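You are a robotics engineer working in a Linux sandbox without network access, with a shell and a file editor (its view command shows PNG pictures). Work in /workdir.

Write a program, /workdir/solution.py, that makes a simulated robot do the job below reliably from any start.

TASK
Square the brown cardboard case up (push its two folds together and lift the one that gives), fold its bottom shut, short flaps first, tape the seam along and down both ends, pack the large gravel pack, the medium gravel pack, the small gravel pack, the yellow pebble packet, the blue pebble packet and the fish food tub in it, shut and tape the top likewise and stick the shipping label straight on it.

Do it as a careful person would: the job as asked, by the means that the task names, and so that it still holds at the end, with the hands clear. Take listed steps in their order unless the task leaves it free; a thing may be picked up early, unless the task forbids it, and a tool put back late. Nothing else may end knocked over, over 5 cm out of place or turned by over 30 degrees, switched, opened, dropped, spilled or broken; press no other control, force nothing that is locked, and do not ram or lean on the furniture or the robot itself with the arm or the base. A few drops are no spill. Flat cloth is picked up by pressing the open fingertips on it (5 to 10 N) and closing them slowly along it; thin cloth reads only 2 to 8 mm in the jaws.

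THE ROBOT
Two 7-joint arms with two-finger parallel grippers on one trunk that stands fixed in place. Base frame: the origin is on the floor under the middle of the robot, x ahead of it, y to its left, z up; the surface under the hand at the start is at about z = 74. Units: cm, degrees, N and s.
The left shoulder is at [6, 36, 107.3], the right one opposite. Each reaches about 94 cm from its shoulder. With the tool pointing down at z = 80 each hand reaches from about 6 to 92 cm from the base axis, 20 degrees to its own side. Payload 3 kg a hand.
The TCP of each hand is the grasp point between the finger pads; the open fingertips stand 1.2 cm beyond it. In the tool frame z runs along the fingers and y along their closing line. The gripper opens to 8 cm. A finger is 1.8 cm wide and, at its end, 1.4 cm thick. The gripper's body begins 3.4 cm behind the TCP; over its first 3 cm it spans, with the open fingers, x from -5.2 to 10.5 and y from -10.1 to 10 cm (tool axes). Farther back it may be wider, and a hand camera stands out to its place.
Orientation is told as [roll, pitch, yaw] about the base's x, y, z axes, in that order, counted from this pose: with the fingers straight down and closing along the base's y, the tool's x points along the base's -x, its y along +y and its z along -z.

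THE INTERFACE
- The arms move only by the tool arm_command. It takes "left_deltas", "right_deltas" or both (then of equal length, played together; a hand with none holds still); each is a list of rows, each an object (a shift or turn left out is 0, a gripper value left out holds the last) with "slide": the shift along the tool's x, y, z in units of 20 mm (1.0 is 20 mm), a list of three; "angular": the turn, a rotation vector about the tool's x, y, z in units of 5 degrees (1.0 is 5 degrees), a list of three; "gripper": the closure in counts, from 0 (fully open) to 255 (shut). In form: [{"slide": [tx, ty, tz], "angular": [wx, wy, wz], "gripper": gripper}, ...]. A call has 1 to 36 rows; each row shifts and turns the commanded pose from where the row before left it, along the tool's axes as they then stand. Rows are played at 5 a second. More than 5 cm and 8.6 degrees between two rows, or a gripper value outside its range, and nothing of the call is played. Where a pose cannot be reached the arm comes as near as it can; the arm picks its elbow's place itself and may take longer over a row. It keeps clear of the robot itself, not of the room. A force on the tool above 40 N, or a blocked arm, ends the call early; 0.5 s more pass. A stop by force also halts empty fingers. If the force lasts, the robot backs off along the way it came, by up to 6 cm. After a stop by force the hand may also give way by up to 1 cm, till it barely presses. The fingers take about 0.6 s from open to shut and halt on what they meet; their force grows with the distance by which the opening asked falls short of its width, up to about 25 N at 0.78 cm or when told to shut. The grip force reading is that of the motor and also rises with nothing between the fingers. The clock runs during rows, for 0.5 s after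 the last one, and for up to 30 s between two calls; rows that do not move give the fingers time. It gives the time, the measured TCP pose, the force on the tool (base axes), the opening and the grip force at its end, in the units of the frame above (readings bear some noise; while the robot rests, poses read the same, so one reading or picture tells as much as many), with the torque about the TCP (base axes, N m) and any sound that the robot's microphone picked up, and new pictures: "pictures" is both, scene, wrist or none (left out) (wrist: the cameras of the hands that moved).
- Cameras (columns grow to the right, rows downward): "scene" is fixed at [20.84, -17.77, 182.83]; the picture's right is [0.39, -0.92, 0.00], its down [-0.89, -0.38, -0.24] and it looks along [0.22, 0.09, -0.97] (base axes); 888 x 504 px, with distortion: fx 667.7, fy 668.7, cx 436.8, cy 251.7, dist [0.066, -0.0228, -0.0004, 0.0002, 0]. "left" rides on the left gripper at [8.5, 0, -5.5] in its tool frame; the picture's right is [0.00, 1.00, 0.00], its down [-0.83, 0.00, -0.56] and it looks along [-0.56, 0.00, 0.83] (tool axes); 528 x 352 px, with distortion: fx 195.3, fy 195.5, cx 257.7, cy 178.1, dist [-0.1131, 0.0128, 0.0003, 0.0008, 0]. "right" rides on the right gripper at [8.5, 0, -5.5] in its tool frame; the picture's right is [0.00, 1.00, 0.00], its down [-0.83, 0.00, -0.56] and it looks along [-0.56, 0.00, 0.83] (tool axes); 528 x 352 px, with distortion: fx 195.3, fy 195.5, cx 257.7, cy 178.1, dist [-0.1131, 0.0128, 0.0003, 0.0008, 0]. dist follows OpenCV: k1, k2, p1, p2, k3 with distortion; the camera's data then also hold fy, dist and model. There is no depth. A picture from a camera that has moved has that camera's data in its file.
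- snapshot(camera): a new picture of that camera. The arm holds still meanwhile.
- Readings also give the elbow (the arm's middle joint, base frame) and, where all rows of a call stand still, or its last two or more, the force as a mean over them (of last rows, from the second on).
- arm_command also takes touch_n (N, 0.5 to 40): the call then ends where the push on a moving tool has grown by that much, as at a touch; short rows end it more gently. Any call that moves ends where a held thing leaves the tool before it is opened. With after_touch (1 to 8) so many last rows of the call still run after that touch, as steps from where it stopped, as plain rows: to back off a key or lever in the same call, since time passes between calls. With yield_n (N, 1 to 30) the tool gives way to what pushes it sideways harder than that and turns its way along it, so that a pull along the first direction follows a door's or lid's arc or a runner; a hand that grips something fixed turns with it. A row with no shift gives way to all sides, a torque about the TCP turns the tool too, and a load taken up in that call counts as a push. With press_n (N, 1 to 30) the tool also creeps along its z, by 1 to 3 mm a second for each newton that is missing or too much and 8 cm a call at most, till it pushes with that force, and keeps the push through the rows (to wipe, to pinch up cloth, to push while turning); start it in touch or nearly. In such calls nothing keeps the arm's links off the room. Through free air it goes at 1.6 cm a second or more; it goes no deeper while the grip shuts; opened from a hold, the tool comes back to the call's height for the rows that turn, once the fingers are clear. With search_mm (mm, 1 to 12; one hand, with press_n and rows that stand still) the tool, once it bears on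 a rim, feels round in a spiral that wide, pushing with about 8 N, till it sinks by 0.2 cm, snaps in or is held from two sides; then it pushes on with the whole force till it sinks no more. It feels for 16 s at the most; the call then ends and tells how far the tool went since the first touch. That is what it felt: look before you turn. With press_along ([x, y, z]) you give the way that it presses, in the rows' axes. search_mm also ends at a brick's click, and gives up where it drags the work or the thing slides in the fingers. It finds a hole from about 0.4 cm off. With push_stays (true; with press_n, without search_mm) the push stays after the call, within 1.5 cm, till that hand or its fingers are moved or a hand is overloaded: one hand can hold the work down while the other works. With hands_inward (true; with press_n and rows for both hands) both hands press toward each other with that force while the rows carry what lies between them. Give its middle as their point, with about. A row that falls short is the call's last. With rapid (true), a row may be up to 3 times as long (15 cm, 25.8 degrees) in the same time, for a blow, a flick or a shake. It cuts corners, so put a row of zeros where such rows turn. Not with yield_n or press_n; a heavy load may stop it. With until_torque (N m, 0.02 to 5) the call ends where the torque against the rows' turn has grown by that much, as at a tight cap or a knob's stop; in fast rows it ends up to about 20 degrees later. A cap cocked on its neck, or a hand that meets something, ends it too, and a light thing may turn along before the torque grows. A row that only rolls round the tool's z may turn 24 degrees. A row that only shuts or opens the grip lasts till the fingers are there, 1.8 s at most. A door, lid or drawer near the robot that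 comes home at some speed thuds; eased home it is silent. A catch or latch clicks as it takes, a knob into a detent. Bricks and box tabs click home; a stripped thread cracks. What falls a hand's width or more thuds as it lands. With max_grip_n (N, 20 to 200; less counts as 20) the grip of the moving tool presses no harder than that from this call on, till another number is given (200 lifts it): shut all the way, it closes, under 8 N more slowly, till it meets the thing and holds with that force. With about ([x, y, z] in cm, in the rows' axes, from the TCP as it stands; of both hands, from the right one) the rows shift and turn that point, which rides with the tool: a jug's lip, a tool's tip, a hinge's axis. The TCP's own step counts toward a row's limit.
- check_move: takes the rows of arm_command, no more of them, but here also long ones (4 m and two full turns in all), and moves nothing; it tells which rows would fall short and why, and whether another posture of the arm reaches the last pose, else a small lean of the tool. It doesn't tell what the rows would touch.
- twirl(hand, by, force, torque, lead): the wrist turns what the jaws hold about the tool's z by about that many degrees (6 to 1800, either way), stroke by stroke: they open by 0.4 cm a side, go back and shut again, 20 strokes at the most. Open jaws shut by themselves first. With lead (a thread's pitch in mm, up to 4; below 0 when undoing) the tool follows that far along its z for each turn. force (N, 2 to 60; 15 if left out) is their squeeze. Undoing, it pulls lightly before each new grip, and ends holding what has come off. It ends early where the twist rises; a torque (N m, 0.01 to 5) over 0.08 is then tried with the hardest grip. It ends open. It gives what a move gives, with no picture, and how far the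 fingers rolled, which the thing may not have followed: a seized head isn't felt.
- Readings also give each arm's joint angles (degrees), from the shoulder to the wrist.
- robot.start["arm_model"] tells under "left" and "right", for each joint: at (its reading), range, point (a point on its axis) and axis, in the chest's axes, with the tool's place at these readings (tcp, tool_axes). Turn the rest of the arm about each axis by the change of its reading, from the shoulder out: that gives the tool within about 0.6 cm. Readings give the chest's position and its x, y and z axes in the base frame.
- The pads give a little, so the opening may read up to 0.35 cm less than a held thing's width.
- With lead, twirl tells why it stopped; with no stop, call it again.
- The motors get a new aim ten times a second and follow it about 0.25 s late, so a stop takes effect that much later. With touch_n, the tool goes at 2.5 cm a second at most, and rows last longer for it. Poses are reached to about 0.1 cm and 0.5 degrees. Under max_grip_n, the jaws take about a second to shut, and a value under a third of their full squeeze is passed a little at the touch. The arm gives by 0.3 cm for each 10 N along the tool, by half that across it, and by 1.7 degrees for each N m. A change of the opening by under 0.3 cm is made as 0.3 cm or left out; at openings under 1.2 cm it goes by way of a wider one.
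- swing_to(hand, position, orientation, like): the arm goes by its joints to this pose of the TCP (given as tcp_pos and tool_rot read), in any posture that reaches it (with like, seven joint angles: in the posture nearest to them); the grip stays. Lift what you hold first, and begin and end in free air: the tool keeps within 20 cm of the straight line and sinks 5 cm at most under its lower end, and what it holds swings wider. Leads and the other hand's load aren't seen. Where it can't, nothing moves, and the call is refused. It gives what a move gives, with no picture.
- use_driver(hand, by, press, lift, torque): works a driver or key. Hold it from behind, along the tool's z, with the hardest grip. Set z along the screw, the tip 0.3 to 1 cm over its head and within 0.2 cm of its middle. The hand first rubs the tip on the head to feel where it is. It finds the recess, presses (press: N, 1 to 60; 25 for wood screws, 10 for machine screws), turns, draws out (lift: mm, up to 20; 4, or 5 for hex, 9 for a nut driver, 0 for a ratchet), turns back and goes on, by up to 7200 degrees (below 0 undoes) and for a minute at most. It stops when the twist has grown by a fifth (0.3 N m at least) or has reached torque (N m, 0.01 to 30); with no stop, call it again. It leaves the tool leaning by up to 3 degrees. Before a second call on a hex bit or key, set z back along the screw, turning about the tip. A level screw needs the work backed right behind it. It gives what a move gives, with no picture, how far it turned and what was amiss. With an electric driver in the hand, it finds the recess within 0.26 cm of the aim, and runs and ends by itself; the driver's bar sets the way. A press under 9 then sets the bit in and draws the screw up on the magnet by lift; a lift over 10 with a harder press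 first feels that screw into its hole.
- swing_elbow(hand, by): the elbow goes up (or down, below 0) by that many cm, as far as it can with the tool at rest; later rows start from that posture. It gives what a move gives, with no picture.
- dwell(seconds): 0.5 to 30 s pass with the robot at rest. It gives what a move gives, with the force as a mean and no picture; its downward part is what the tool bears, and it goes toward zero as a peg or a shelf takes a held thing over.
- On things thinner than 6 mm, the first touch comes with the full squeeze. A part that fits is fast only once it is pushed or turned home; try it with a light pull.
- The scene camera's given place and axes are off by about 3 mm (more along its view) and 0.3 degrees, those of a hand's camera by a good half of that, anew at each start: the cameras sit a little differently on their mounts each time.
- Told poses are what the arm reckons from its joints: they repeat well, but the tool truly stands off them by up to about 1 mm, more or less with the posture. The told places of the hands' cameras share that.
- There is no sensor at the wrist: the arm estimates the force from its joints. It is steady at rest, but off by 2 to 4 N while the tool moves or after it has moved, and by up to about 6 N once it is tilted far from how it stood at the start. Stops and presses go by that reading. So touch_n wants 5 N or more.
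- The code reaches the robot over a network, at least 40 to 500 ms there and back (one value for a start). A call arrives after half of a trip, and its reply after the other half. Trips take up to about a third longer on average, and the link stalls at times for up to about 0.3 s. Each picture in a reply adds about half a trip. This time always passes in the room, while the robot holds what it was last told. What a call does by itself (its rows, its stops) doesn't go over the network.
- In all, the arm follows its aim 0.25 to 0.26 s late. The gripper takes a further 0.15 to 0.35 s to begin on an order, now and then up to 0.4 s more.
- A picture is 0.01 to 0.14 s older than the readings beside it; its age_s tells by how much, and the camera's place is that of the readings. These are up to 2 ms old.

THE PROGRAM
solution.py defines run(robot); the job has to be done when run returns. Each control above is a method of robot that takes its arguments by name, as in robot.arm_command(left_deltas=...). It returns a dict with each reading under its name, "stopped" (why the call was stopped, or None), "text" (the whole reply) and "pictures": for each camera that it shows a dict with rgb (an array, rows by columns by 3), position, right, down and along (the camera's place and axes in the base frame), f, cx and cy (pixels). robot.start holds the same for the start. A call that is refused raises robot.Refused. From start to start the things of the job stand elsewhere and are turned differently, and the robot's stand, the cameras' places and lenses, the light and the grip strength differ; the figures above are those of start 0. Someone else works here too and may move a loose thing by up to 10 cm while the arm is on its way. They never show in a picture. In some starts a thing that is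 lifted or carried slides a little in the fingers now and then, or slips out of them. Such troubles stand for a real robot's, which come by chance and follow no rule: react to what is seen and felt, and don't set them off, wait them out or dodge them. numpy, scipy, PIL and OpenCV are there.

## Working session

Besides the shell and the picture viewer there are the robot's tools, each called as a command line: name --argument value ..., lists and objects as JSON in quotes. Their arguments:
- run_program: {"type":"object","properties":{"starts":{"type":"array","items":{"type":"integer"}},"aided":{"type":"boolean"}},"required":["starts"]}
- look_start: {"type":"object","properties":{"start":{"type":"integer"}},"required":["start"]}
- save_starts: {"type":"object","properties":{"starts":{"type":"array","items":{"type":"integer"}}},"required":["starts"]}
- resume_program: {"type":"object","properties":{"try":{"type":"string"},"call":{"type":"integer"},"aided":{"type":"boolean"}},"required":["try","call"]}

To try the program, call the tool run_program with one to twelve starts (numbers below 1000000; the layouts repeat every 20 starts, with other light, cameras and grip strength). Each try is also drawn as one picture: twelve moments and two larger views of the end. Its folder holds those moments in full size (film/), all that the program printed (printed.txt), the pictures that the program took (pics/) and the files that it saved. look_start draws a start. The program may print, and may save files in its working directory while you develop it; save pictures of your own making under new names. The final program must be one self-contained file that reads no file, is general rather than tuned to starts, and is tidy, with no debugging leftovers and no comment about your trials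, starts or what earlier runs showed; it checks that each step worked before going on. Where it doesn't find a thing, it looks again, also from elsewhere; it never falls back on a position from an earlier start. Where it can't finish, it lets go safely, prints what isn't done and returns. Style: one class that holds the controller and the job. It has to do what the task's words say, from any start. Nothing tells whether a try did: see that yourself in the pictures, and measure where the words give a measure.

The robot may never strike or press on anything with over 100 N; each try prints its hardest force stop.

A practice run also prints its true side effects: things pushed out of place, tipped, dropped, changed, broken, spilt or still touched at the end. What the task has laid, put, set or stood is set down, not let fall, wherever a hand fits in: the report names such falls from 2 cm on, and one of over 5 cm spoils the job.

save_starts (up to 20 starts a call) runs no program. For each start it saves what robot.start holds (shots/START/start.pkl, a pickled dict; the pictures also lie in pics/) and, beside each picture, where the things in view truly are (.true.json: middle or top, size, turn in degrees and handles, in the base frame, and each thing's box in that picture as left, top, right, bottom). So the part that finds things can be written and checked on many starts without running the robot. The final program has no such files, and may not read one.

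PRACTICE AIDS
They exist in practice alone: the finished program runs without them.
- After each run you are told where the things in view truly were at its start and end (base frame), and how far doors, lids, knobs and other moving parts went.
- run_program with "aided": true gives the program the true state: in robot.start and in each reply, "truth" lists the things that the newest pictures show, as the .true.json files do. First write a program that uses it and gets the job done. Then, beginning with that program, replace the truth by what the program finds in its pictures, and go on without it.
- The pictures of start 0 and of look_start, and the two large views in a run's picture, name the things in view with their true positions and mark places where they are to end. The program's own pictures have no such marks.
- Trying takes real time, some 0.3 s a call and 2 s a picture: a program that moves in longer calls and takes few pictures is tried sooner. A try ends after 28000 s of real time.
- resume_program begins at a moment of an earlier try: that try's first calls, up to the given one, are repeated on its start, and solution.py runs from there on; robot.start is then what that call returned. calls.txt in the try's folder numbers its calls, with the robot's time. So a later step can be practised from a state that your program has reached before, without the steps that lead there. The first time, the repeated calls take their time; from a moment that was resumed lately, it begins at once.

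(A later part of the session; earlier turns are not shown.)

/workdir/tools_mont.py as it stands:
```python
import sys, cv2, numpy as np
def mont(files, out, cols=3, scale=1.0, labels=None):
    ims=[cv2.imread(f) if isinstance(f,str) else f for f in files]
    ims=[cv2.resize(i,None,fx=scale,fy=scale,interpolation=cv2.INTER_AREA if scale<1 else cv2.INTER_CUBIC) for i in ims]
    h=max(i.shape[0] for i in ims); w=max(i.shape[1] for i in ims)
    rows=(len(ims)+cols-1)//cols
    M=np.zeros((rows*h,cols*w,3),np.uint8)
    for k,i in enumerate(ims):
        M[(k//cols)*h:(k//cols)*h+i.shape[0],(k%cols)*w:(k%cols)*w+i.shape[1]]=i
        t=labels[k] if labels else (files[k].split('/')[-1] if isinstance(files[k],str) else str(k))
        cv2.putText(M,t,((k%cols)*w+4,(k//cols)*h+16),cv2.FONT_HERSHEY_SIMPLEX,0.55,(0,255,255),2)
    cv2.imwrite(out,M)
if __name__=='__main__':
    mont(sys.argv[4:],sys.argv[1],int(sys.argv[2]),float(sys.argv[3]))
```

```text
truly, parts that move: brown cardboard case back bottom flap turns from 90 (shut) to 0 (open) degrees: 0 at the start, 0 to 90.3 on the way, 90 at the end; brown cardboard case back wall turns from 90 (shut) to 0 (open) degrees: 178 at the start, 46.4 to 178 on the way, 92.4 at the end; brown cardboard case front bottom flap turns from 90 (shut) to 0 (open) degrees: 0 at the start, 0 to 90.3 on the way, 90 at the end; brown cardboard case left bottom flap turns from 90 (shut) to 0 (open) degrees: 0 at the start, 0 to 148.8 on the way, 89.7 at the end; brown cardboard case left wall turns from 90 (shut) to 0 (open) degrees: 2 at the start, 2 to 133.6 on the way, 87.6 at the end; brown cardboard case back top flap turns from 90 (shut) to 0 (open) degrees: 0 at the start, -96.8 to 90.3 on the way, 90.2 at the end; brown cardboard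 case front top flap turns from 90 (shut) to 0 (open) degrees: 0 at the start, -99.9 to 90.4 on the way, 89.9 at the end; brown cardboard case left top flap turns from 90 (shut) to 0 (open) degrees: 0 at the start, -97.1 to 101 on the way, 89.9 at the end
Tape: 0.0 cm of the seam are bare, and it runs 6.8 and 6.2 cm down the ends.
Tape: 0.0 cm of the seam are bare, and it runs 7.0 and 7.0 cm down the ends.
Label: it lies 0 degrees off the line of the seam.
The case is packed, taped and labelled.

start 207: the program ran to its end; ended at 1241 s after 529 calls; force stops 0; side effects: none; picture: runs/125_start207/film.png
truly, at the start (base frame, cm): large gravel pack middle [36.5, 12.5, 76.3], turned -91.0 degrees; brown cardboard case inside top [38.1, -11.3, 82.3], turned -90.0 degrees; medium gravel pack middle [44.8, 12.7, 76.0], turned -88.0 degrees; small gravel pack middle [53.1, 12.9, 75.8], turned -85.0 degrees; yellow pebble packet middle [36.2, 23.2, 75.7], turned -87.0 degrees; blue pebble packet middle [44.5, 23.4, 75.7], turned -92.0 degrees; fish food tub middle [52.8, 23.6, 76.3], turned -89.0 degrees; shipping label middle [69.4, -44.8, 81.5], turned -90.0 degrees; teal t-shirt middle [76.2, 32.9, 77.4], its own corners (two of the hem, then the upper outer ends) [[77.3, 29.7, 75.2], [78.0, 32.3, 74.5], [84.8, 38.7, 74.5], [66.2, 30.2, 74.6]], the middle of its top edge [74.5, 37.3, 74.6], 21% lying open; brown cardboard case back top flap middle [51.7, -27.2, 75.0], turned to 0.0 degrees (shut 90.0, open 0.0); pink washing tub middle [76.0, 32.8, 77.5], turned 0.0 degrees; brown cardboard case back wall middle [42.6, -27.3, 75.0], turned to 178.0 degrees (shut 90.0, open 0.0); label feeder middle [72.9, -44.8, 77.7], turned -90.0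 degrees; order tray middle [44.7, 17.2, 74.6], turned -89.0 degrees; brown cardboard case front top flap middle [51.6, -11.2, 74.1], turned to 0.0 degrees (shut 90.0, open 0.0); brown cardboard case back bottom flap middle [33.6, -27.3, 75.0], turned to 0.0 degrees (shut 90.0, open 0.0)
truly, at the end (base frame, cm): brown cardboard case middle [55.6, -21.1, 79.1], turned -89.0 degrees; shipping label middle [42.9, -21.8, 84.3], turned 0.0 degrees; brown cardboard case right top flap middle [47.4, -29.5, 83.8], turned to 89.9 degrees (shut 90.0, open 0.0); brown cardboard case right wall middle [47.6, -33.5, 79.1], turned to 88.8 degrees (shut 90.0, open 0.0); brown cardboard case back top flap middle [43.3, -21.6, 84.1], turned to 90.2 degrees (shut 90.0, open 0.0); order tray middle [44.7, 17.2, 74.6], turned -89.0 degrees
truly, parts that move: brown cardboard case back top flap turns from 90 (shut) to 0 (open) degrees: 0 at the start, -101.8 to 90.3 on the way, 90.2 at the end; brown cardboard case back wall turns from 90 (shut) to 0 (open) degrees: 178 at the start, 46.3 to 178 on the way, 91.2 at the end; brown cardboard case front top flap turns from 90 (shut) to 0 (open) degrees: 0 at the start, -99.9 to 90.4 on the way, 89.9 at the end; brown cardboard case back bottom flap turns from 90 (shut) to 0 (open) degrees: 0 at the start, 0 to 90.3 on the way, 90 at the end; brown cardboard case left top flap turns from 90 (shut) to 0 (open) degrees: 0 at the start, -99.4 to 101.6 on the way, 89.9 at the end; brown cardboard case left wall turns from 90 (shut) to 0 (open) degrees: 2 at the start, 2 to 133.7 on the way, 88.8 at the end; brown cardboard case left bottom flap turns from 90 (shut) to 0 (open) degrees: 0 at the start, 0 to 150.9 on the way, 89.7 at the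 end; brown cardboard case front bottom flap turns from 90 (shut) to 0 (open) degrees: 0 at the start, 0 to 90.4 on the way, 90 at the end
Tape: 0.0 cm of the seam are bare, and it runs 6.5 and 5.5 cm down the ends.
Tape: 0.0 cm of the seam are bare, and it runs 7.0 and 7.0 cm down the ends.
Label: it lies 1 degrees off the line of the seam.
The case is packed, taped and labelled.

start 209: the program ran to its end; ended at 1136 s after 545 calls; force stops 0; side effects: none; picture: runs/125_start209/film.png
truly, at the start (base frame, cm): brown cardboard case middle [62.6, -9.2, 74.1], turned -89.0 degrees; large gravel pack middle [52.7, 12.0, 76.3], turned -92.0 degrees; brown cardboard case inside top [58.1, -9.3, 82.3], turned -89.0 degrees; medium gravel pack middle [61.0, 12.0, 76.0], turned -89.0 degrees; small gravel pack middle [69.3, 12.0, 75.8], turned -86.0 degrees; yellow pebble packet middle [52.7, 22.7, 75.7], turned -88.0 degrees; blue pebble packet middle [61.0, 22.7, 75.7], turned -93.0 degrees; fish food tub middle [69.3, 22.7, 76.3], turned -90.0 degrees; shipping label middle [81.5, -45.0, 81.5], turned -90.0 degrees; brown cardboard case back bottom flap middle [53.7, -25.3, 75.0], turned to 0.0 degrees (shut 90.0, open 0.0); brown cardboard case back wall middle [62.8, -25.2, 75.0], turned to 178.0 degrees (shut 90.0, open 0.0); brown cardboard case back top flap middle [71.8, -25.1, 75.0], turned to 0.0 degrees (shut 90.0, open 0.0); brown cardboard case front bottom flap middle [53.6, -9.3, 74.1], turned to 0.0 degrees (shut 90.0, open 0.0); brown cardboard case left bottom flap middle [53.9, -5.3, 74.8], turned to 0.0 degrees (shut 90.0, open 0.0); brown cardboard case left wall middle [62.6, -5.2, 74.8], turned to 2.0 degrees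 (shut 90.0, open 0.0); order tray middle [61.0, 16.5, 74.6], turned -90.0 degrees
truly, at the end (base frame, cm): brown cardboard case middle [60.2, -20.9, 79.1], turned -87.0 degrees; shipping label middle [47.9, -21.4, 84.3], turned 4.0 degrees; brown cardboard case right top flap middle [52.4, -29.5, 83.8], turned to 89.8 degrees (shut 90.0, open 0.0); brown cardboard case back top flap middle [47.9, -21.7, 84.1], turned to 90.1 degrees (shut 90.0, open 0.0); brown cardboard case right wall middle [52.6, -33.5, 79.1], turned to 89.3 degrees (shut 90.0, open 0.0)
truly, parts that move: brown cardboard case back bottom flap turns from 90 (shut) to 0 (open) degrees: 0 at the start, 0 to 90.3 on the way, 90 at the end; brown cardboard case back wall turns from 90 (shut) to 0 (open) degrees: 178 at the start, 46.3 to 178 on the way, 90.7 at the end; brown cardboard case back top flap turns from 90 (shut) to 0 (open) degrees: 0 at the start, -100.6 to 90.2 on the way, 90.1 at the end; brown cardboard case front bottom flap turns from 90 (shut) to 0 (open) degrees: 0 at the start, 0 to 90.4 on the way, 90 at the end; brown cardboard case left bottom flap turns from 90 (shut) to 0 (open) degrees: 0 at the start, 0 to 149.5 on the way, 89.7 at the end; brown cardboard case left wall turns from 90 (shut) to 0 (open) degrees: 2 at the start, 2 to 133.7 on the way, 89.3 at the end; brown cardboard case front top flap turns from 90 (shut) to 0 (open) degrees: 0 at the start, -100 to 90 on the way, 89.8 at the end; brown cardboard case left top flap turns from 90 (shut) to 0 (open) degrees: 0 at the start, -97.7 to 101.1 on the way, 89.8 at the end
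Tape: 0.0 cm of the seam are bare, and it runs 7.0 and 6.2 cm down the ends.
Tape: 0.0 cm of the seam are bare, and it runs 7.0 and 7.0 cm down the ends.
Label: it lies 0 degrees off the line of the seam.
The case is packed, taped and labelled.

start 215: the program ran to its end; ended at 1157 s after 576 calls; force stops 0; side effects: none; picture: runs/125_start215/film.png
truly, at the start (base frame, cm): brown cardboard case middle [38.9, -24.4, 74.1], turned -92.0 degrees; large gravel pack middle [32.7, 2.0, 76.3], turned -92.0 degrees; brown cardboard case inside top [34.5, -24.3, 82.3], turned -92.0 degrees; medium gravel pack middle [41.0, 2.0, 76.0], turned -89.0 degrees; small gravel pack middle [49.3, 2.0, 75.8], turned -86.0 degrees; yellow pebble packet middle [32.7, 12.7, 75.7], turned -88.0 degrees; blue pebble packet middle [41.0, 12.7, 75.7], turned -93.0 degrees; fish food tub middle [49.3, 12.7, 76.3], turned -90.0 degrees; shipping label middle [61.5, -55.0, 81.5], turned -90.0 degrees; brown cardboard case back top flap middle [47.4, -40.7, 75.0], turned to 0.0 degrees (shut 90.0, open 0.0); brown cardboard case back wall middle [38.4, -40.4, 75.0], turned to 178.0 degrees (shut 90.0, open 0.0); label feeder middle [65.0, -55.0, 77.7], turned -90.0 degrees; brown cardboard case front top flap middle [48.0, -24.7, 74.1], turned to 0.0 degrees (shut 90.0, open 0.0); brown cardboard case left top flap middle [47.7, -20.7, 74.8], turned to 0.0 degrees (shut 90.0, open 0.0); teal t-shirt middle [71.1, 22.9, 77.4], its own corners (two of the hem, then the upper outer ends) [[72.3, 19.7, 75.2], [73.0, 22.3, 74.5], [79.8, 28.8, 74.5], [61.2, 20.2, 74.6]], the middle of its top edge [69.5, 27.3, 74.6], 21% lying open; brown cardboard case back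 bottom flap middle [29.3, -40.1, 75.0], turned to 0.0 degrees (shut 90.0, open 0.0)
truly, at the end (base frame, cm): brown cardboard case middle [53.4, -31.5, 79.1], turned -89.0 degrees; large gravel pack middle [44.1, -40.2, 76.6], turned 180.0 degrees; brown cardboard case inside top [45.3, -31.7, 74.7], turned -89.0 degrees; medium gravel pack middle [45.2, -25.0, 76.3], turned -177.0 degrees; small gravel pack middle [46.1, -32.0, 75.7], turned -180.0 degrees; yellow pebble packet middle [44.4, -38.6, 79.7], turned -179.0 degrees; blue pebble packet middle [44.5, -24.9, 79.2], turned 179.0 degrees; fish food tub middle [45.8, -32.0, 79.0], turned -102.0 degrees; shipping label middle [61.5, -55.0, 81.5], turned -90.0 degrees; brown cardboard case back top flap middle [40.2, -32.3, 86.7], turned to 50.1 degrees (shut 90.0, open 0.0); brown cardboard case right top flap middle [45.4, -40.0, 83.9], turned to 88.6 degrees (shut 90.0, open 0.0); brown cardboard case front top flap middle [50.4, -31.6, 86.8], turned to 48.7 degrees (shut 90.0, open 0.0); brown cardboard case right wall middle [45.6, -44.1, 79.1], turned to 88.2 degrees (shut 90.0, open 0.0); brown cardboard case back wall middle [37.1, -32.4, 79.1], turned to 91.8 degrees (shut 90.0, open 0.0); brown cardboard case left top flap middle [45.2, -23.8, 83.9], turned to 88.5 degrees (shut 90.0, open 0.0); brown cardboard case right bottom flap middle [45.4, -40.0, 74.5], turned to 89.7 degrees (shut 90.0, open 0.0)
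truly, parts that move: brown cardboard case back top flap turns from 90 (shut) to 0 (open) degrees: 0 at the start, -96.9 to 90 on the way, 50.1 at the end; brown cardboard case back wall turns from 90 (shut) to 0 (open) degrees: 178 at the start, 46.5 to 178 on the way, 91.8 at the end; brown cardboard case front top flap turns from 90 (shut) to 0 (open) degrees: 0 at the start, -100.4 to 90.4 on the way, 48.7 at the end; brown cardboard case left top flap turns from 90 (shut) to 0 (open) degrees: 0 at the start, -97.5 to 102.4 on the way, 88.5 at the end; brown cardboard case back bottom flap turns from 90 (shut) to 0 (open) degrees: 0 at the start, 0 to 90.3 on the way, 90 at the end; brown cardboard case left wall turns from 90 (shut) to 0 (open) degrees: 2 at the start, 2 to 133.5 on the way, 88.2 at the end; brown cardboard case left bottom flap turns from 90 (shut) to 0 (open) degrees: 0 at the start, 0 to 148.8 on the way, 89.7 at the end; brown cardboard case front bottom flap turns from 90 (shut) to 0 (open) degrees: 0 at the start, 0 to 90.4 on the way, 90 at the end
Tape: 0.0 cm of the seam are bare, and it runs 7.0 and 6.2 cm down the ends.
Trying again, as the tape gun does not sit right in the fingers.
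Trying again, as the tape gun does not sit right in the fingers.
Trying again, as the tape gun does not sit right in the fingers.
Trying again, as the tape gun does not sit right in the fingers.
Trying again, as the tape gun does not sit right in the fingers.
Trying again, as the tape gun does not sit right in the fingers.
Stopped, as the tape gun does not sit right in the fingers. Not done: shutting and taping the top, sticking on the label.

start 218: the program ran to its end; ended at 1354 s after 612 calls; force stops 0; side effects: none; picture: runs/125_start218/film.png
truly, at the start (base frame, cm): brown cardboard case middle [44.0, -10.0, 74.1], turned -90.0 degrees; large gravel pack middle [32.7, 12.0, 76.3], turned -92.0 degrees; brown cardboard case inside top [39.5, -10.0, 82.3], turned -90.0 degrees; medium gravel pack middle [41.0, 12.0, 76.0], turned -89.0 degrees; small gravel pack middle [49.3, 12.0, 75.8], turned -86.0 degrees; yellow pebble packet middle [32.7, 22.7, 75.7], turned -88.0 degrees; blue pebble packet middle [41.0, 22.7, 75.7], turned -93.0 degrees; fish food tub middle [49.3, 22.7, 76.3], turned -90.0 degrees; shipping label middle [61.5, -45.0, 81.5], turned -90.0 degrees; teal t-shirt middle [71.2, 32.9, 77.4], its own corners (two of the hem, then the upper outer ends) [[72.3, 29.7, 75.2], [73.0, 32.3, 74.5], [79.8, 38.7, 74.5], [61.2, 30.2, 74.6]], the middle of its top edge [69.5, 37.3, 74.6], 21% lying open; pink washing tub middle [71.0, 32.8, 77.5], turned 0.0 degrees; brown cardboard case back top flap middle [53.0, -26.0, 75.0], turned to 0.0 degrees (shut 90.0, open 0.0); cardboard case leaflet middle [74.0, -12.0, 87.3], turned -90.0 degrees; brown cardboard case back wall middle [44.0, -26.0, 75.0], turned to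 178.0 degrees (shut 90.0, open 0.0); brown cardboard case front top flap middle [53.0, -10.0, 74.1], turned to 0.0 degrees (shut 90.0, open 0.0); brown cardboard case left top flap middle [52.7, -6.0, 74.8], turned to 0.0 degrees (shut 90.0, open 0.0)
truly, at the end (base frame, cm): brown cardboard case middle [53.5, -20.9, 79.1], turned -87.0 degrees; shipping label middle [41.2, -21.8, 84.3], turned 3.0 degrees; brown cardboard case right top flap middle [45.7, -29.5, 83.8], turned to 89.9 degrees (shut 90.0, open 0.0); brown cardboard case right wall middle [46.0, -33.6, 79.1], turned to 89.1 degrees (shut 90.0, open 0.0); blue tape gun middle [44.1, -56.9, 76.9], turned 10.0 degrees; brown cardboard case back top flap middle [41.3, -21.8, 84.1], turned to 90.2 degrees (shut 90.0, open 0.0); order tray middle [41.0, 16.5, 74.6], turned -90.0 degrees; brown cardboard case front top flap middle [49.5, -21.1, 84.1], turned to 89.8 degrees (shut 90.0, open 0.0)
truly, parts that move: brown cardboard case back top flap turns from 90 (shut) to 0 (open) degrees: 0 at the start, -95.7 to 90.3 on the way, 90.2 at the end; brown cardboard case back wall turns from 90 (shut) to 0 (open) degrees: 178 at the start, 46.6 to 178 on the way, 90.9 at the end; brown cardboard case front top flap turns from 90 (shut) to 0 (open) degrees: 0 at the start, -98.2 to 90 on the way, 89.8 at the end; brown cardboard case left top flap turns from 90 (shut) to 0 (open) degrees: 0 at the start, -95.9 to 101.7 on the way, 89.9 at the end; brown cardboard case left wall turns from 90 (shut) to 0 (open) degrees: 2 at the start, 2 to 133.4 on the way, 89.1 at the end; brown cardboard case back bottom flap turns from 90 (shut) to 0 (open) degrees: 0 at the start, 0 to 90.3 on the way, 90 at the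 end; brown cardboard case left bottom flap turns from 90 (shut) to 0 (open) degrees: 0 at the start, 0 to 148.1 on the way, 89.7 at the end; brown cardboard case front bottom flap turns from 90 (shut) to 0 (open) degrees: 0 at the start, 0 to 90.4 on the way, 90 at the end
Tape: 0.0 cm of the seam are bare, and it runs 6.2 and 4.2 cm down the ends.
Tape: 0.0 cm of the seam are bare, and it runs 6.0 and 6.0 cm down the ends.
Tape: 0.0 cm of the seam are bare, and it runs 7.0 and 7.0 cm down the ends.
Label: it lies 0 degrees off the line of the seam.
The case is packed, taped and labelled.

start 219: the program ran to its end; ended at 1149 s after 538 calls; force stops 0; side effects: none; picture: runs/125_start219/film.png
truly, at the start (base frame, cm): brown cardboard case middle [44.0, -10.0, 74.1], turned -90.0 degrees; large gravel pack middle [32.7, 12.0, 76.3], turned -92.0 degrees; brown cardboard case inside top [39.5, -10.0, 82.3], turned -90.0 degrees; medium gravel pack middle [41.0, 12.0, 76.0], turned -89.0 degrees; small gravel pack middle [49.3, 12.0, 75.8], turned -86.0 degrees; yellow pebble packet middle [32.7, 22.7, 75.7], turned -88.0 degrees; blue pebble packet middle [41.0, 22.7, 75.7], turned -93.0 degrees; fish food tub middle [49.3, 22.7, 76.3], turned -90.0 degrees; shipping label middle [61.5, -45.0, 81.5], turned -90.0 degrees; brown cardboard case back top flap middle [53.1, -26.0, 75.0], turned to 0.0 degrees (shut 90.0, open 0.0); brown cardboard case right top flap middle [52.7, -30.0, 74.4], turned to -0.0 degrees (shut 90.0, open 0.0); cardboard case leaflet middle [74.0, -12.0, 87.3], turned -90.0 degrees; brown cardboard case back wall middle [44.0, -26.0, 75.0], turned to 178.0 degrees (shut 90.0, open 0.0); brown cardboard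 case right wall middle [44.0, -30.0, 74.4], turned to 2.0 degrees (shut 90.0, open 0.0); brown cardboard case front top flap middle [53.0, -10.0, 74.1], turned to 0.0 degrees (shut 90.0, open 0.0); label feeder middle [65.0, -45.0, 77.7], turned -90.0 degrees
truly, at the end (base frame, cm): brown cardboard case middle [53.1, -21.9, 79.1], turned -88.0 degrees; shipping label middle [40.1, -22.3, 84.3], turned 2.0 degrees; brown cardboard case right top flap middle [45.1, -30.3, 83.8], turned to 89.9 degrees (shut 90.0, open 0.0); brown cardboard case right wall middle [45.2, -34.3, 79.1], turned to 89.3 degrees (shut 90.0, open 0.0); brown cardboard case back top flap middle [40.8, -22.4, 84.1], turned to 90.2 degrees (shut 90.0, open 0.0); blue tape gun middle [44.0, -57.3, 76.9], turned 10.0 degrees; order tray middle [41.0, 16.5, 74.6], turned -90.0 degrees; brown cardboard case front top flap middle [49.0, -22.0, 84.2], turned to 89.7 degrees (shut 90.0, open 0.0); brown cardboard case back wall middle [36.7, -22.5, 79.1], turned to 90.7 degrees (shut 90.0, open 0.0)
truly, parts that move: brown cardboard case back top flap turns from 90 (shut) to 0 (open) degrees: 0 at the start, -99.6 to 90.3 on the way, 90.2 at the end; brown cardboard case right top flap turns from 90 (shut) to 0 (open) degrees: -0 at the start, -98.2 to 101.6 on the way, 89.9 at the end; brown cardboard case back wall turns from 90 (shut) to 0 (open) degrees: 178 at the start, 46.1 to 178 on the way, 90.7 at the end; brown cardboard case right wall turns from 90 (shut) to 0 (open) degrees: 2 at the start, 2 to 133.9 on the way, 89.3 at the end; brown cardboard case front top flap turns from 90 (shut) to 0 (open) degrees: 0 at the start, -99.5 to 90.5 on the way, 89.7 at the end; brown cardboard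 case left wall turns from 90 (shut) to 0 (open) degrees: 2 at the start, 2 to 91.2 on the way, 89.3 at the end; brown cardboard case left bottom flap turns from 90 (shut) to 0 (open) degrees: 0 at the start, 0 to 150.8 on the way, 89.7 at the end; brown cardboard case left top flap turns from 90 (shut) to 0 (open) degrees: 0 at the start, -97.6 to 100.8 on the way, 89.9 at the end
Tape: 0.0 cm of the seam are bare, and it runs 7.0 and 6.5 cm down the ends.
Tape: 0.0 cm of the seam are bare, and it runs 7.0 and 7.0 cm down the ends.
Label: it lies 1 degrees off the line of the seam.
The case is packed, taped and labelled.

start 234: the program ran to its end; ended at 1075 s after 536 calls; force stops 3, the hardest at 50 N; side effects: none; picture: runs/125_start234/film.png
truly, at the start (base frame, cm): brown cardboard case middle [42.0, -8.1, 74.1], turned -83.0 degrees; large gravel pack middle [31.4, 13.4, 76.3], turned -93.0 degrees; brown cardboard case inside top [37.6, -8.6, 82.3], turned -83.0 degrees; medium gravel pack middle [39.7, 13.2, 76.0], turned -90.0 degrees; small gravel pack middle [48.0, 13.1, 75.8], turned -87.0 degrees; yellow pebble packet middle [31.6, 24.1, 75.7], turned -89.0 degrees; blue pebble packet middle [39.9, 23.9, 75.7], turned -94.0 degrees; fish food tub middle [48.2, 23.8, 76.3], turned -91.0 degrees; shipping label middle [64.8, -44.0, 81.5], turned -91.0 degrees; brown cardboard case back top flap middle [52.9, -22.9, 75.0], turned to 0.0 degrees (shut 90.0, open 0.0); brown cardboard case back wall middle [43.9, -24.0, 75.0], turned to 178.0 degrees (shut 90.0, open 0.0); order tray middle [39.8, 17.7, 74.6], turned -91.0 degrees; brown cardboard case back bottom flap middle [34.9, -25.0, 75.0], turned to 0.0 degrees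 (shut 90.0, open 0.0); label feeder middle [68.3, -44.1, 77.7], turned -91.0 degrees; cardboard case leaflet middle [76.3, -12.1, 87.3], turned -91.0 degrees; brown cardboard case front top flap middle [51.0, -7.0, 74.1], turned to 0.0 degrees (shut 90.0, open 0.0)
truly, at the end (base frame, cm): brown cardboard case middle [55.8, -25.7, 79.1], turned -88.0 degrees; shipping label middle [33.6, -26.2, 74.0], turned 93.0 degrees; brown cardboard case right top flap middle [47.9, -34.4, 83.8], turned to 89.9 degrees (shut 90.0, open 0.0); brown cardboard case back top flap middle [43.6, -26.7, 84.1], turned to 90.2 degrees (shut 90.0, open 0.0); brown cardboard case right wall middle [48.1, -38.4, 79.1], turned to 88.3 degrees (shut 90.0, open 0.0); order tray middle [39.8, 17.7, 74.6], turned -91.0 degrees; blue tape gun middle [44.1, -59.0, 76.9], turned 9.0 degrees; brown cardboard case front top flap middle [51.7, -25.9, 84.2], turned to 89.6 degrees (shut 90.0, open 0.0); brown cardboard case back wall middle [39.5, -26.8, 79.1], turned to 91.7 degrees (shut 90.0, open 0.0)
truly, parts that move: brown cardboard case back top flap turns from 90 (shut) to 0 (open) degrees: 0 at the start, -100.3 to 90.2 on the way, 90.2 at the end; brown cardboard case back wall turns from 90 (shut) to 0 (open) degrees: 178 at the start, 46.5 to 178 on the way, 91.7 at the end; brown cardboard case back bottom flap turns from 90 (shut) to 0 (open) degrees: 0 at the start, 0 to 90.3 on the way, 90 at the end; brown cardboard case front top flap turns from 90 (shut) to 0 (open) degrees: 0 at the start, -100.3 to 90.4 on the way, 89.6 at the end; brown cardboard case left top flap turns from 90 (shut) to 0 (open) degrees: 0 at the start, -98.1 to 101.5 on the way, 89.9 at the end; brown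 cardboard case left wall turns from 90 (shut) to 0 (open) degrees: 2 at the start, 2 to 133.5 on the way, 88.3 at the end; brown cardboard case left bottom flap turns from 90 (shut) to 0 (open) degrees: 0 at the start, 0 to 146.7 on the way, 89.7 at the end; brown cardboard case front bottom flap turns from 90 (shut) to 0 (open) degrees: 0 at the start, 0 to 90.4 on the way, 90 at the end
Tape: 0.0 cm of the seam are bare, and it runs 7.0 and 6.2 cm down the ends.
Tape: 0.0 cm of the seam are bare, and it runs 7.0 and 7.0 cm down the ends.
Stopped, as stopped in row 3 (right hand): the held thing left the tool. Not done: sticking on the label.

start 230: the program ran to its end; ended at 1138 s after 571 calls; force stops 0; side effects: none; picture: runs/125_start230/film.png
truly, at the start (base frame, cm): brown cardboard case middle [49.0, -10.0, 74.1], turned -90.0 degrees; large gravel pack middle [37.7, 12.0, 76.3], turned -92.0 degrees; brown cardboard case inside top [44.5, -10.0, 82.3], turned -90.0 degrees; medium gravel pack middle [46.0, 12.0, 76.0], turned -89.0 degrees; small gravel pack middle [54.3, 12.0, 75.8], turned -86.0 degrees; yellow pebble packet middle [37.7, 22.7, 75.7], turned -88.0 degrees; blue pebble packet middle [46.0, 22.7, 75.7], turned -93.0 degrees; fish food tub middle [54.3, 22.7, 76.3], turned -90.0 degrees; shipping label middle [66.5, -45.0, 81.5], turned -90.0 degrees; order tray middle [46.0, 16.5, 74.6], turned -90.0 degrees; brown cardboard case back top flap middle [58.1, -26.0, 75.0], turned to 0.0 degrees (shut 90.0, open 0.0); brown cardboard case back wall middle [49.0, -26.0, 75.0], turned to 178.0 degrees (shut 90.0, open 0.0); brown cardboard case front top flap middle [58.0, -10.0, 74.1], turned to 0.0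 degrees (shut 90.0, open 0.0); brown cardboard case left top flap middle [57.7, -6.0, 74.8], turned to 0.0 degrees (shut 90.0, open 0.0); brown cardboard case back bottom flap middle [40.0, -26.0, 75.0], turned to 0.0 degrees (shut 90.0, open 0.0); brown cardboard case left wall middle [49.0, -6.0, 74.8], turned to 2.0 degrees (shut 90.0, open 0.0)
truly, at the end (base frame, cm): brown cardboard case middle [55.5, -21.0, 79.1], turned -89.0 degrees; shipping label middle [43.1, -20.9, 84.3], turned 1.0 degrees; brown cardboard case right top flap middle [47.4, -29.4, 83.8], turned to 89.9 degrees (shut 90.0, open 0.0); brown cardboard case right wall middle [47.5, -33.5, 79.1], turned to 88.5 degrees (shut 90.0, open 0.0); brown cardboard case back top flap middle [43.2, -21.6, 84.1], turned to 90.2 degrees (shut 90.0, open 0.0); order tray middle [46.0, 16.5, 74.6], turned -90.0 degrees; blue tape gun middle [49.3, -56.7, 76.9], turned 10.0 degrees
truly, parts that move: brown cardboard case back top flap turns from 90 (shut) to 0 (open) degrees: 0 at the start, -99.5 to 90.3 on the way, 90.2 at the end; brown cardboard case back wall turns from 90 (shut) to 0 (open) degrees: 178 at the start, 45.9 to 178 on the way, 91.5 at the end; brown cardboard case front top flap turns from 90 (shut) to 0 (open) degrees: 0 at the start, -97.5 to 90 on the way, 89.8 at the end; brown cardboard case left top flap turns from 90 (shut) to 0 (open) degrees: 0 at the start, -98.4 to 101.7 on the way, 89.9 at the end; brown cardboard case back bottom flap turns from 90 (shut) to 0 (open) degrees: 0 at the start, 0 to 90.4 on the way, 90 at the end; brown cardboard case left wall turns from 90 (shut) to 0 (open) degrees: 2 at the start, 2 to 134.1 on the way, 88.5 at the end; brown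 cardboard case left bottom flap turns from 90 (shut) to 0 (open) degrees: 0 at the start, 0 to 149.4 on the way, 89.7 at the end; brown cardboard case front bottom flap turns from 90 (shut) to 0 (open) degrees: 0 at the start, 0 to 90.4 on the way, 90 at the end
Trying again, as the tape gun does not sit right in the fingers.
Tape: 0.0 cm of the seam are bare, and it runs 6.0 and 6.2 cm down the ends.
Tape: 0.0 cm of the seam are bare, and it runs 7.0 and 7.0 cm down the ends.
Label: it lies 1 degrees off the line of the seam.
The case is packed, taped and labelled.

start 225: the program ran to its end; ended at 1070 s after 526 calls; force stops 0; side effects: none; picture: runs/125_start225/film.png
truly, at the start (base frame, cm): brown cardboard case middle [53.4, -15.6, 74.1], turned -78.0 degrees; large gravel pack middle [45.4, 8.3, 76.3], turned -91.0 degrees; brown cardboard case inside top [49.0, -16.5, 82.3], turned -78.0 degrees; medium gravel pack middle [53.7, 8.4, 76.0], turned -88.0 degrees; small gravel pack middle [62.0, 8.5, 75.8], turned -85.0 degrees; yellow pebble packet middle [45.3, 19.0, 75.7], turned -87.0 degrees; blue pebble packet middle [53.6, 19.1, 75.7], turned -92.0 degrees; fish food tub middle [61.9, 19.2, 76.3], turned -89.0 degrees; shipping label middle [76.5, -50.0, 81.5], turned -90.0 degrees; brown cardboard case back wall middle [56.5, -31.3, 75.0], turned to 178.0 degrees (shut 90.0, open 0.0); brown cardboard case back bottom flap middle [47.7, -33.1, 75.0], turned to 0.0 degrees (shut 90.0, open 0.0); brown cardboard case front bottom flap middle [44.5, -17.4, 74.1], turned to 0.0 degrees (shut 90.0, open 0.0); order tray middle [53.6, 12.9, 74.6], turned -89.0 degrees; brown cardboard case back top flap middle [65.4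, -29.5, 75.0], turned to 0.0 degrees (shut 90.0, open 0.0); brown cardboard case left wall middle [52.6, -11.7, 74.8], turned to 2.0 degrees (shut 90.0, open 0.0); brown cardboard case left bottom flap middle [44.0, -13.4, 74.8], turned to 0.0 degrees (shut 90.0, open 0.0)
truly, at the end (base frame, cm): brown cardboard case middle [61.0, -24.8, 79.1], turned -89.0 degrees; shipping label middle [48.3, -25.6, 84.3], turned 1.0 degrees; brown cardboard case right top flap middle [52.9, -33.2, 83.8], turned to 89.9 degrees (shut 90.0, open 0.0); brown cardboard case back top flap middle [48.7, -25.2, 84.1], turned to 90.2 degrees (shut 90.0, open 0.0); brown cardboard case right wall middle [53.0, -37.2, 79.1], turned to 89.2 degrees (shut 90.0, open 0.0); brown cardboard case back wall middle [44.7, -25.3, 79.1], turned to 90.8 degrees (shut 90.0, open 0.0)
truly, parts that move: brown cardboard case back wall turns from 90 (shut) to 0 (open) degrees: 178 at the start, 46.6 to 178 on the way, 90.8 at the end; brown cardboard case back bottom flap turns from 90 (shut) to 0 (open) degrees: 0 at the start, 0 to 90.3 on the way, 90 at the end; brown cardboard case front bottom flap turns from 90 (shut) to 0 (open) degrees: 0 at the start, 0 to 90.4 on the way, 90 at the end; brown cardboard case back top flap turns from 90 (shut) to 0 (open) degrees: 0 at the start, -97.8 to 90.3 on the way, 90.2 at the end; brown cardboard case left wall turns from 90 (shut) to 0 (open) degrees: 2 at the start, 2 to 133.4 on the way, 89.2 at the end; brown cardboard case left bottom flap turns from 90 (shut) to 0 (open) degrees: 0 at the start, 0 to 146.8 on the way, 89.7 at the end; brown cardboard case front top flap turns from 90 (shut) to 0 (open) degrees: 0 at the start, -101 to 90.5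 on the way, 89.6 at the end; brown cardboard case left top flap turns from 90 (shut) to 0 (open) degrees: 0 at the start, -97.7 to 101.3 on the way, 89.9 at the end
Tape: 0.0 cm of the seam are bare, and it runs 6.8 and 6.2 cm down the ends.
Tape: 0.0 cm of the seam are bare, and it runs 7.0 and 7.0 cm down the ends.
Label: it lies 0 degrees off the line of the seam.
The case is packed, taped and labelled.

start 232: the program ran to its end; ended at 1100 s after 550 calls; force stops 0; side effects: none; picture: runs/125_start232/film.png
truly, at the start (base frame, cm): brown cardboard case middle [41.2, -6.6, 74.1], turned -101.0 degrees; large gravel pack middle [31.0, 15.0, 76.3], turned -92.0 degrees; brown cardboard case inside top [36.8, -5.7, 82.3], turned -101.0 degrees; medium gravel pack middle [39.3, 14.9, 76.0], turned -89.0 degrees; small gravel pack middle [47.6, 14.9, 75.8], turned -86.0 degrees; yellow pebble packet middle [31.1, 25.7, 75.7], turned -88.0 degrees; blue pebble packet middle [39.4, 25.6, 75.7], turned -93.0 degrees; fish food tub middle [47.7, 25.6, 76.3], turned -90.0 degrees; shipping label middle [63.4, -44.9, 81.5], turned -89.0 degrees; label feeder middle [66.9, -44.8, 77.7], turned -89.0 degrees; cardboard case leaflet middle [79.0, -8.6, 87.3], turned -86.0 degrees; brown cardboard case back top flap middle [46.9, -24.0, 75.0], turned to 0.0 degrees (shut 90.0, open 0.0); brown cardboard case front top flap middle [50.1, -8.3, 74.1], turned to 0.0 degrees (shut 90.0, open 0.0); brown cardboard case left top flap middle [50.5, -4.3, 74.8], turned to 0.0 degrees (shut 90.0, open 0.0); brown cardboard case back wall middle [38.1, -22.2, 75.0], turned to 178.0 degrees (shut 90.0, open 0.0); order tray middle [39.3, 19.4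, 74.6], turned -90.0 degrees
truly, at the end (base frame, cm): brown cardboard case middle [53.6, -20.9, 79.1], turned -89.0 degrees; shipping label middle [41.2, -21.4, 84.3], turned 1.0 degrees; brown cardboard case right top flap middle [45.6, -29.2, 83.8], turned to 89.9 degrees (shut 90.0, open 0.0); brown cardboard case right wall middle [45.7, -33.2, 79.1], turned to 89.4 degrees (shut 90.0, open 0.0); order tray middle [39.3, 19.4, 74.6], turned -90.0 degrees; brown cardboard case back top flap middle [41.4, -21.2, 84.1], turned to 90.2 degrees (shut 90.0, open 0.0); blue tape gun middle [45.9, -60.9, 76.9], turned 7.0 degrees; brown cardboard case front top flap middle [49.6, -20.9, 84.2], turned to 89.5 degrees (shut 90.0, open 0.0)
truly, parts that move: brown cardboard case back top flap turns from 90 (shut) to 0 (open) degrees: 0 at the start, -100.9 to 90.3 on the way, 90.2 at the end; brown cardboard case front top flap turns from 90 (shut) to 0 (open) degrees: 0 at the start, -99.5 to 90.5 on the way, 89.5 at the end; brown cardboard case left top flap turns from 90 (shut) to 0 (open) degrees: 0 at the start, -97.5 to 102.7 on the way, 89.9 at the end; brown cardboard case back wall turns from 90 (shut) to 0 (open) degrees: 178 at the start, 46.5 to 178 on the way, 90.6 at the end; brown cardboard case left wall turns from 90 (shut) to 0 (open) degrees: 2 at the start, 2 to 133.5 on the way, 89.4 at the end; brown cardboard case left bottom flap turns from 90 (shut) to 0 (open) degrees: 0 at the start, 0 to 153.5 on the way, 89.7 at the end; brown cardboard case front bottom flap turns from 90 (shut) to 0 (open) degrees: 0 at the start, 0 to 90.5 on the way, 90 at the end; brown cardboard case back bottom flap turns from 90 (shut) to 0 (open) degrees: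 0 at the start, 0 to 90.3 on the way, 90 at the end
Tape: 0.0 cm of the seam are bare, and it runs 6.5 and 6.5 cm down the ends.
Tape: 0.0 cm of the seam are bare, and it runs 7.0 and 7.0 cm down the ends.
Label: it lies 0 degrees off the line of the seam.
The case is packed, taped and labelled.
```

```bash
cd /workdir; for s in 201 203 215 234; do echo == $s; ls runs/125_start$s/pics | grep png | tail -42 | sed 's/.png//' | tr '\n' ' '; echo; done; cat pv.py | head -30; cat show.py
```

```text
== 201
000_left 000_right 000_scene 008_left 009_right 015_left 016_right 019_left 020_right 073_left 074_right 096_left 097_right 131_left 132_right 141_right 146_right 153_right 167_right 205_right 209_right 214_right 226_right 230_right 234_right 246_right 258_right 270_right 282_right 
== 203
000_left 000_right 000_scene 008_left 009_right 015_left 016_right 019_left 020_right 072_left 073_right 095_left 096_right 130_left 131_right 140_right 145_right 152_right 165_right 207_right 211_right 216_right 221_right 226_right 230_right 236_right 240_right 244_right 250_right 254_right 258_right 264_right 268_right 272_right 278_right 282_right 286_right 
== 215
302_left 304_left 306_left 319_left 321_left 323_left 336_left 338_left 340_left 353_left 355_left 357_left 370_left 372_left 374_left 387_left 389_left 391_left 404_left 410_left 411_right 449_right 454_right 460_right 475_right 480_right 487_right 501_right 506_right 513_right 527_right 532_right 539_right 553_right 558_right 565_right 579_right 584_right 590_right 605_right 610_right 616_right 
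== 234
166_right 178_right 224_right 232_left 233_right 253_left 254_right 273_left 274_right 303_left 304_right 312_left 314_left 316_left 329_left 331_left 333_left 346_left 348_left 350_left 363_left 365_left 367_left 380_left 382_left 384_left 397_left 399_left 401_left 414_left 420_left 421_right 459_right 464_right 471_right 480_right 521_right 529_left 530_right 537_right 542_right 550_left 
#!/usr/bin/env python3
# pv.py cols scale file.pkl|png ... -> tmp/a.png
import sys, pickle, cv2, numpy as np, glob, os
if os.path.exists('tmp/a.png'): os.remove('tmp/a.png')
cols, sc = int(sys.argv[1]), float(sys.argv[2]); ims = []
for pat in sys.argv[3:]:
    for f in sorted(glob.glob(pat)):
        if f.endswith('.pkl'):
            d = pickle.load(open(f, 'rb')); im = (d['pic'] if isinstance(d, dict) else d[0])['rgb'][:, :, ::-1].copy()
        else: im = cv2.imread(f)
        im = cv2.resize(im, None, fx=sc, fy=sc, interpolation=cv2.INTER_CUBIC if sc > 1 else cv2.INTER_AREA)
        cv2.putText(im, '/'.join(f.split('/')[-2:])[:40], (2, 12), 0, 0.4, (0, 255, 255), 1); ims.append(im)
h, w = max(i.shape[0] for i in ims), max(i.shape[1] for i in ims)
out = np.zeros((h * -(-len(ims) // cols), w * cols, 3), np.uint8)
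for k, im in enumerate(ims): out[k // cols * h:k // cols * h + im.shape[0], k % cols * w:k % cols * w + im.shape[1]] = im
cv2.imwrite('tmp/a.png', out)
import sys,glob,os
from tools_mont import *
# usage: show.py pattern[,pattern] cols scale [run]
runs=sorted(glob.glob('runs/*'),key=lambda r:int(os.path.basename(r).split('_')[0]))
run=sys.argv[4] if len(sys.argv)>4 else runs[-1]
f=[]
for p in sys.argv[1].split(','): f+=sorted(glob.glob(run+'/'+p+'.png'))
print(run,len(f))
mont(f,'tmp/a.png',int(sys.argv[2]),float(sys.argv[3]))
```

View /workdir/runs/125_start234/film.png

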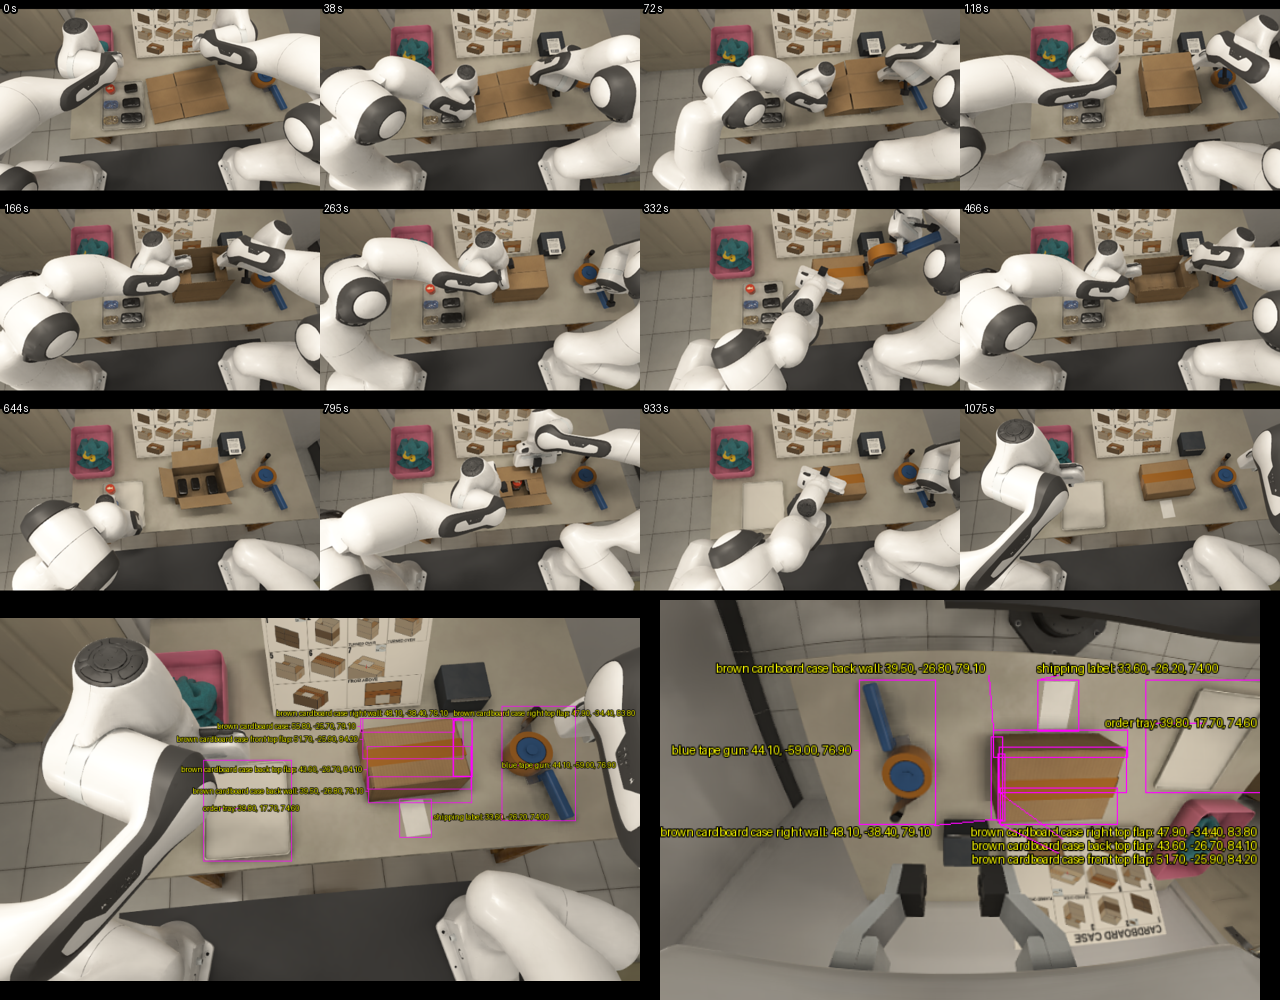

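```bash
cd /workdir && ./pv.py 3 0.8 runs/125_start234/pics/{529_left,530_right,537_right,542_right,550_left}.png runs/121_start214/pics/57[0-9]_left.png; tail -42 runs/125_start234/calls.txt | awk '{printf "%s %s %s | ", $1,$2,substr($4,1,5)} END {print ""}'; echo; tail -72 runs/121_start214/calls.txt | head -45 | awk '{printf "%s %s %s | ", $1,$2,substr($4,1,5)} END {print ""}'
```

```text
495 999.4 arm_c | 496 999.5 snaps | 497 1001.0 arm_c | 498 1002.7 swing | 499 1003.5 arm_c | 500 1007.1 arm_c | 501 1008.4 arm_c | 502 1009.6 arm_c | 503 1010.9 arm_c | 504 1013.1 arm_c | 505 1014.9 arm_c | 506 1017.3 arm_c | 507 1019.7 arm_c | 508 1022.7 arm_c | 509 1024.8 arm_c | 510 1025.9 arm_c | 511 1027.1 arm_c | 512 1028.0 arm_c | 513 1029.1 arm_c | 514 1030.3 arm_c | 515 1032.2 arm_c | 516 1034.4 arm_c | 517 1035.4 arm_c | 518 1036.5 arm_c | 519 1038.8 arm_c | 520 1039.8 arm_c | 521 1040.8 arm_c | 522 1043.0 arm_c | 523 1044.0 arm_c | 524 1045.1 arm_c | 525 1047.9 arm_c | 526 1052.2 arm_c | 527 1060.0 arm_c | 528 1061.0 arm_c | 529 1061.9 arm_c | 530 1063.0 arm_c | 531 1063.8 arm_c | 532 1064.7 swing | 533 1065.5 arm_c | 534 1067.8 arm_c | 535 1074.0 swing | 536 1074.8 arm_c | 

491 1143.2 arm_c | 492 1148.6 swing | 493 1150.0 arm_c | 494 1152.1 arm_c | 495 1153.9 arm_c | 496 1155.7 swing | 497 1157.1 arm_c | 498 1157.5 snaps | 499 1158.1 snaps | 500 1159.9 arm_c | 501 1161.0 swing | 502 1162.8 arm_c | 503 1164.2 arm_c | 504 1166.8 swing | 505 1169.2 arm_c | 506 1169.6 snaps | 507 1172.3 arm_c | 508 1178.8 swing | 509 1180.8 arm_c | 510 1183.2 arm_c | 511 1183.6 snaps | 512 1186.7 arm_c | 513 1188.7 arm_c | 514 1194.5 arm_c | 515 1196.6 arm_c | 516 1201.0 arm_c | 517 1204.6 arm_c | 518 1205.0 snaps | 519 1207.0 arm_c | 520 1208.9 swing | 521 1210.2 arm_c | 522 1211.9 arm_c |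 523 1213.5 arm_c | 524 1215.0 arm_c | 525 1216.7 arm_c | 526 1219.2 arm_c | 527 1221.4 arm_c | 528 1223.7 arm_c | 529 1226.4 arm_c | 530 1229.7 arm_c | 531 1231.5 arm_c | 532 1233.8 arm_c | 533 1235.3 arm_c | 534 1236.8 arm_c | 535 1239.3 arm_c | 
```

View /workdir/tmp/a.png

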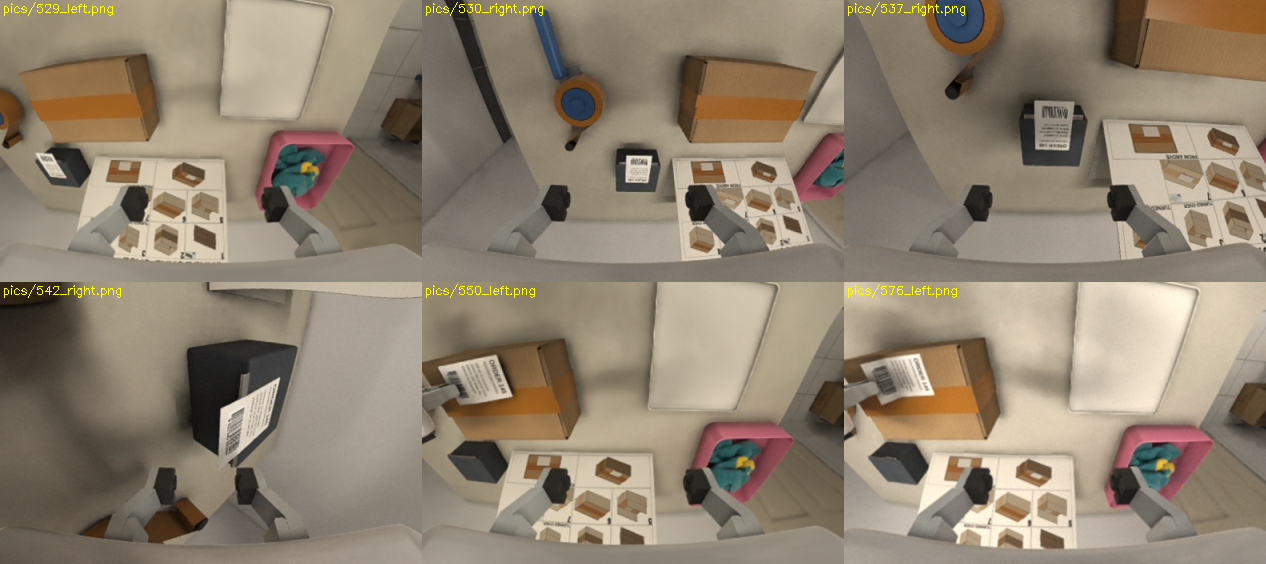

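```bash
cd /workdir && ./pv.py 4 0.6 runs/125_start201/pics/{205,209,214,226,230,234,246}_right.png runs/125_start203/pics/{207,211,216,221}_right.png runs/125_start215/pics/{153,15[0-2],15[4-9],16[0-9],460,487}_right.png; for s in 201 203; do sed -n '186,222p' runs/125_start$s/calls.txt | awk '{printf "%s %s %s | ", $1,$2,substr($4,1,5)} END {print "\n"}'; done; ls runs/125_start215/pics | grep "right.png" | head -20 | tr '\n' ' '
```

```text
186 413.4 arm_c | 187 416.2 swing | 188 417.8 arm_c | 189 418.2 snaps | 190 420.9 arm_c | 191 422.0 swing | 192 423.6 arm_c | 193 423.9 snaps | 194 433.6 arm_c | 195 435.3 swing | 196 437.0 arm_c | 197 437.2 snaps | 198 439.7 arm_c | 199 442.3 swing | 200 444.4 arm_c | 201 446.4 arm_c | 202 447.9 arm_c | 203 449.3 arm_c | 204 451.5 arm_c | 205 453.2 arm_c | 206 455.9 swing | 207 457.5 arm_c | 208 457.8 snaps | 209 460.3 arm_c | 210 462.9 swing | 211 464.9 arm_c | 212 466.7 arm_c | 213 468.1 arm_c | 214 469.6 arm_c | 215 471.8 arm_c | 216 473.4 arm_c | 217 476.1 swing | 218 477.8 arm_c | 219 478.1 snaps | 220 480.5 arm_c | 221 483.1 swing | 222 485.2 arm_c | 

186 387.9 snaps | 187 390.3 arm_c | 188 391.2 swing | 189 392.5 arm_c | 190 392.6 snaps | 191 402.8 arm_c | 192 403.7 swing | 193 404.8 arm_c | 194 404.9 snaps | 195 414.6 arm_c | 196 415.7 arm_c | 197 416.8 swing | 198 418.2 arm_c | 199 418.3 snaps | 200 420.7 arm_c | 201 422.4 swing | 202 423.6 arm_c | 203 423.8 snaps | 204 433.2 arm_c | 205 434.1 swing | 206 435.1 arm_c | 207 435.3 snaps | 208 444.7 arm_c | 209 445.9 arm_c | 210 447.7 swing | 211 449.9 arm_c | 212 450.0 snaps | 213 452.4 arm_c | 214 453.4 swing | 215 454.6 arm_c | 216 454.7 snaps | 217 464.8 arm_c | 218 465.8 swing | 219 466.8 arm_c | 220 466.9 snaps | 221 476.2 arm_c | 222 477.2 arm_c | 

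000_right.png 009_right.png 016_right.png 020_right.png 073_right.png 096_right.png 131_right.png 140_right.png 145_right.png 152_right.png 164_right.png 213_right.png 222_right.png 243_right.png 264_right.png 293_right.png 411_right.png 449_right.png 454_right.png 460_right.png 
```

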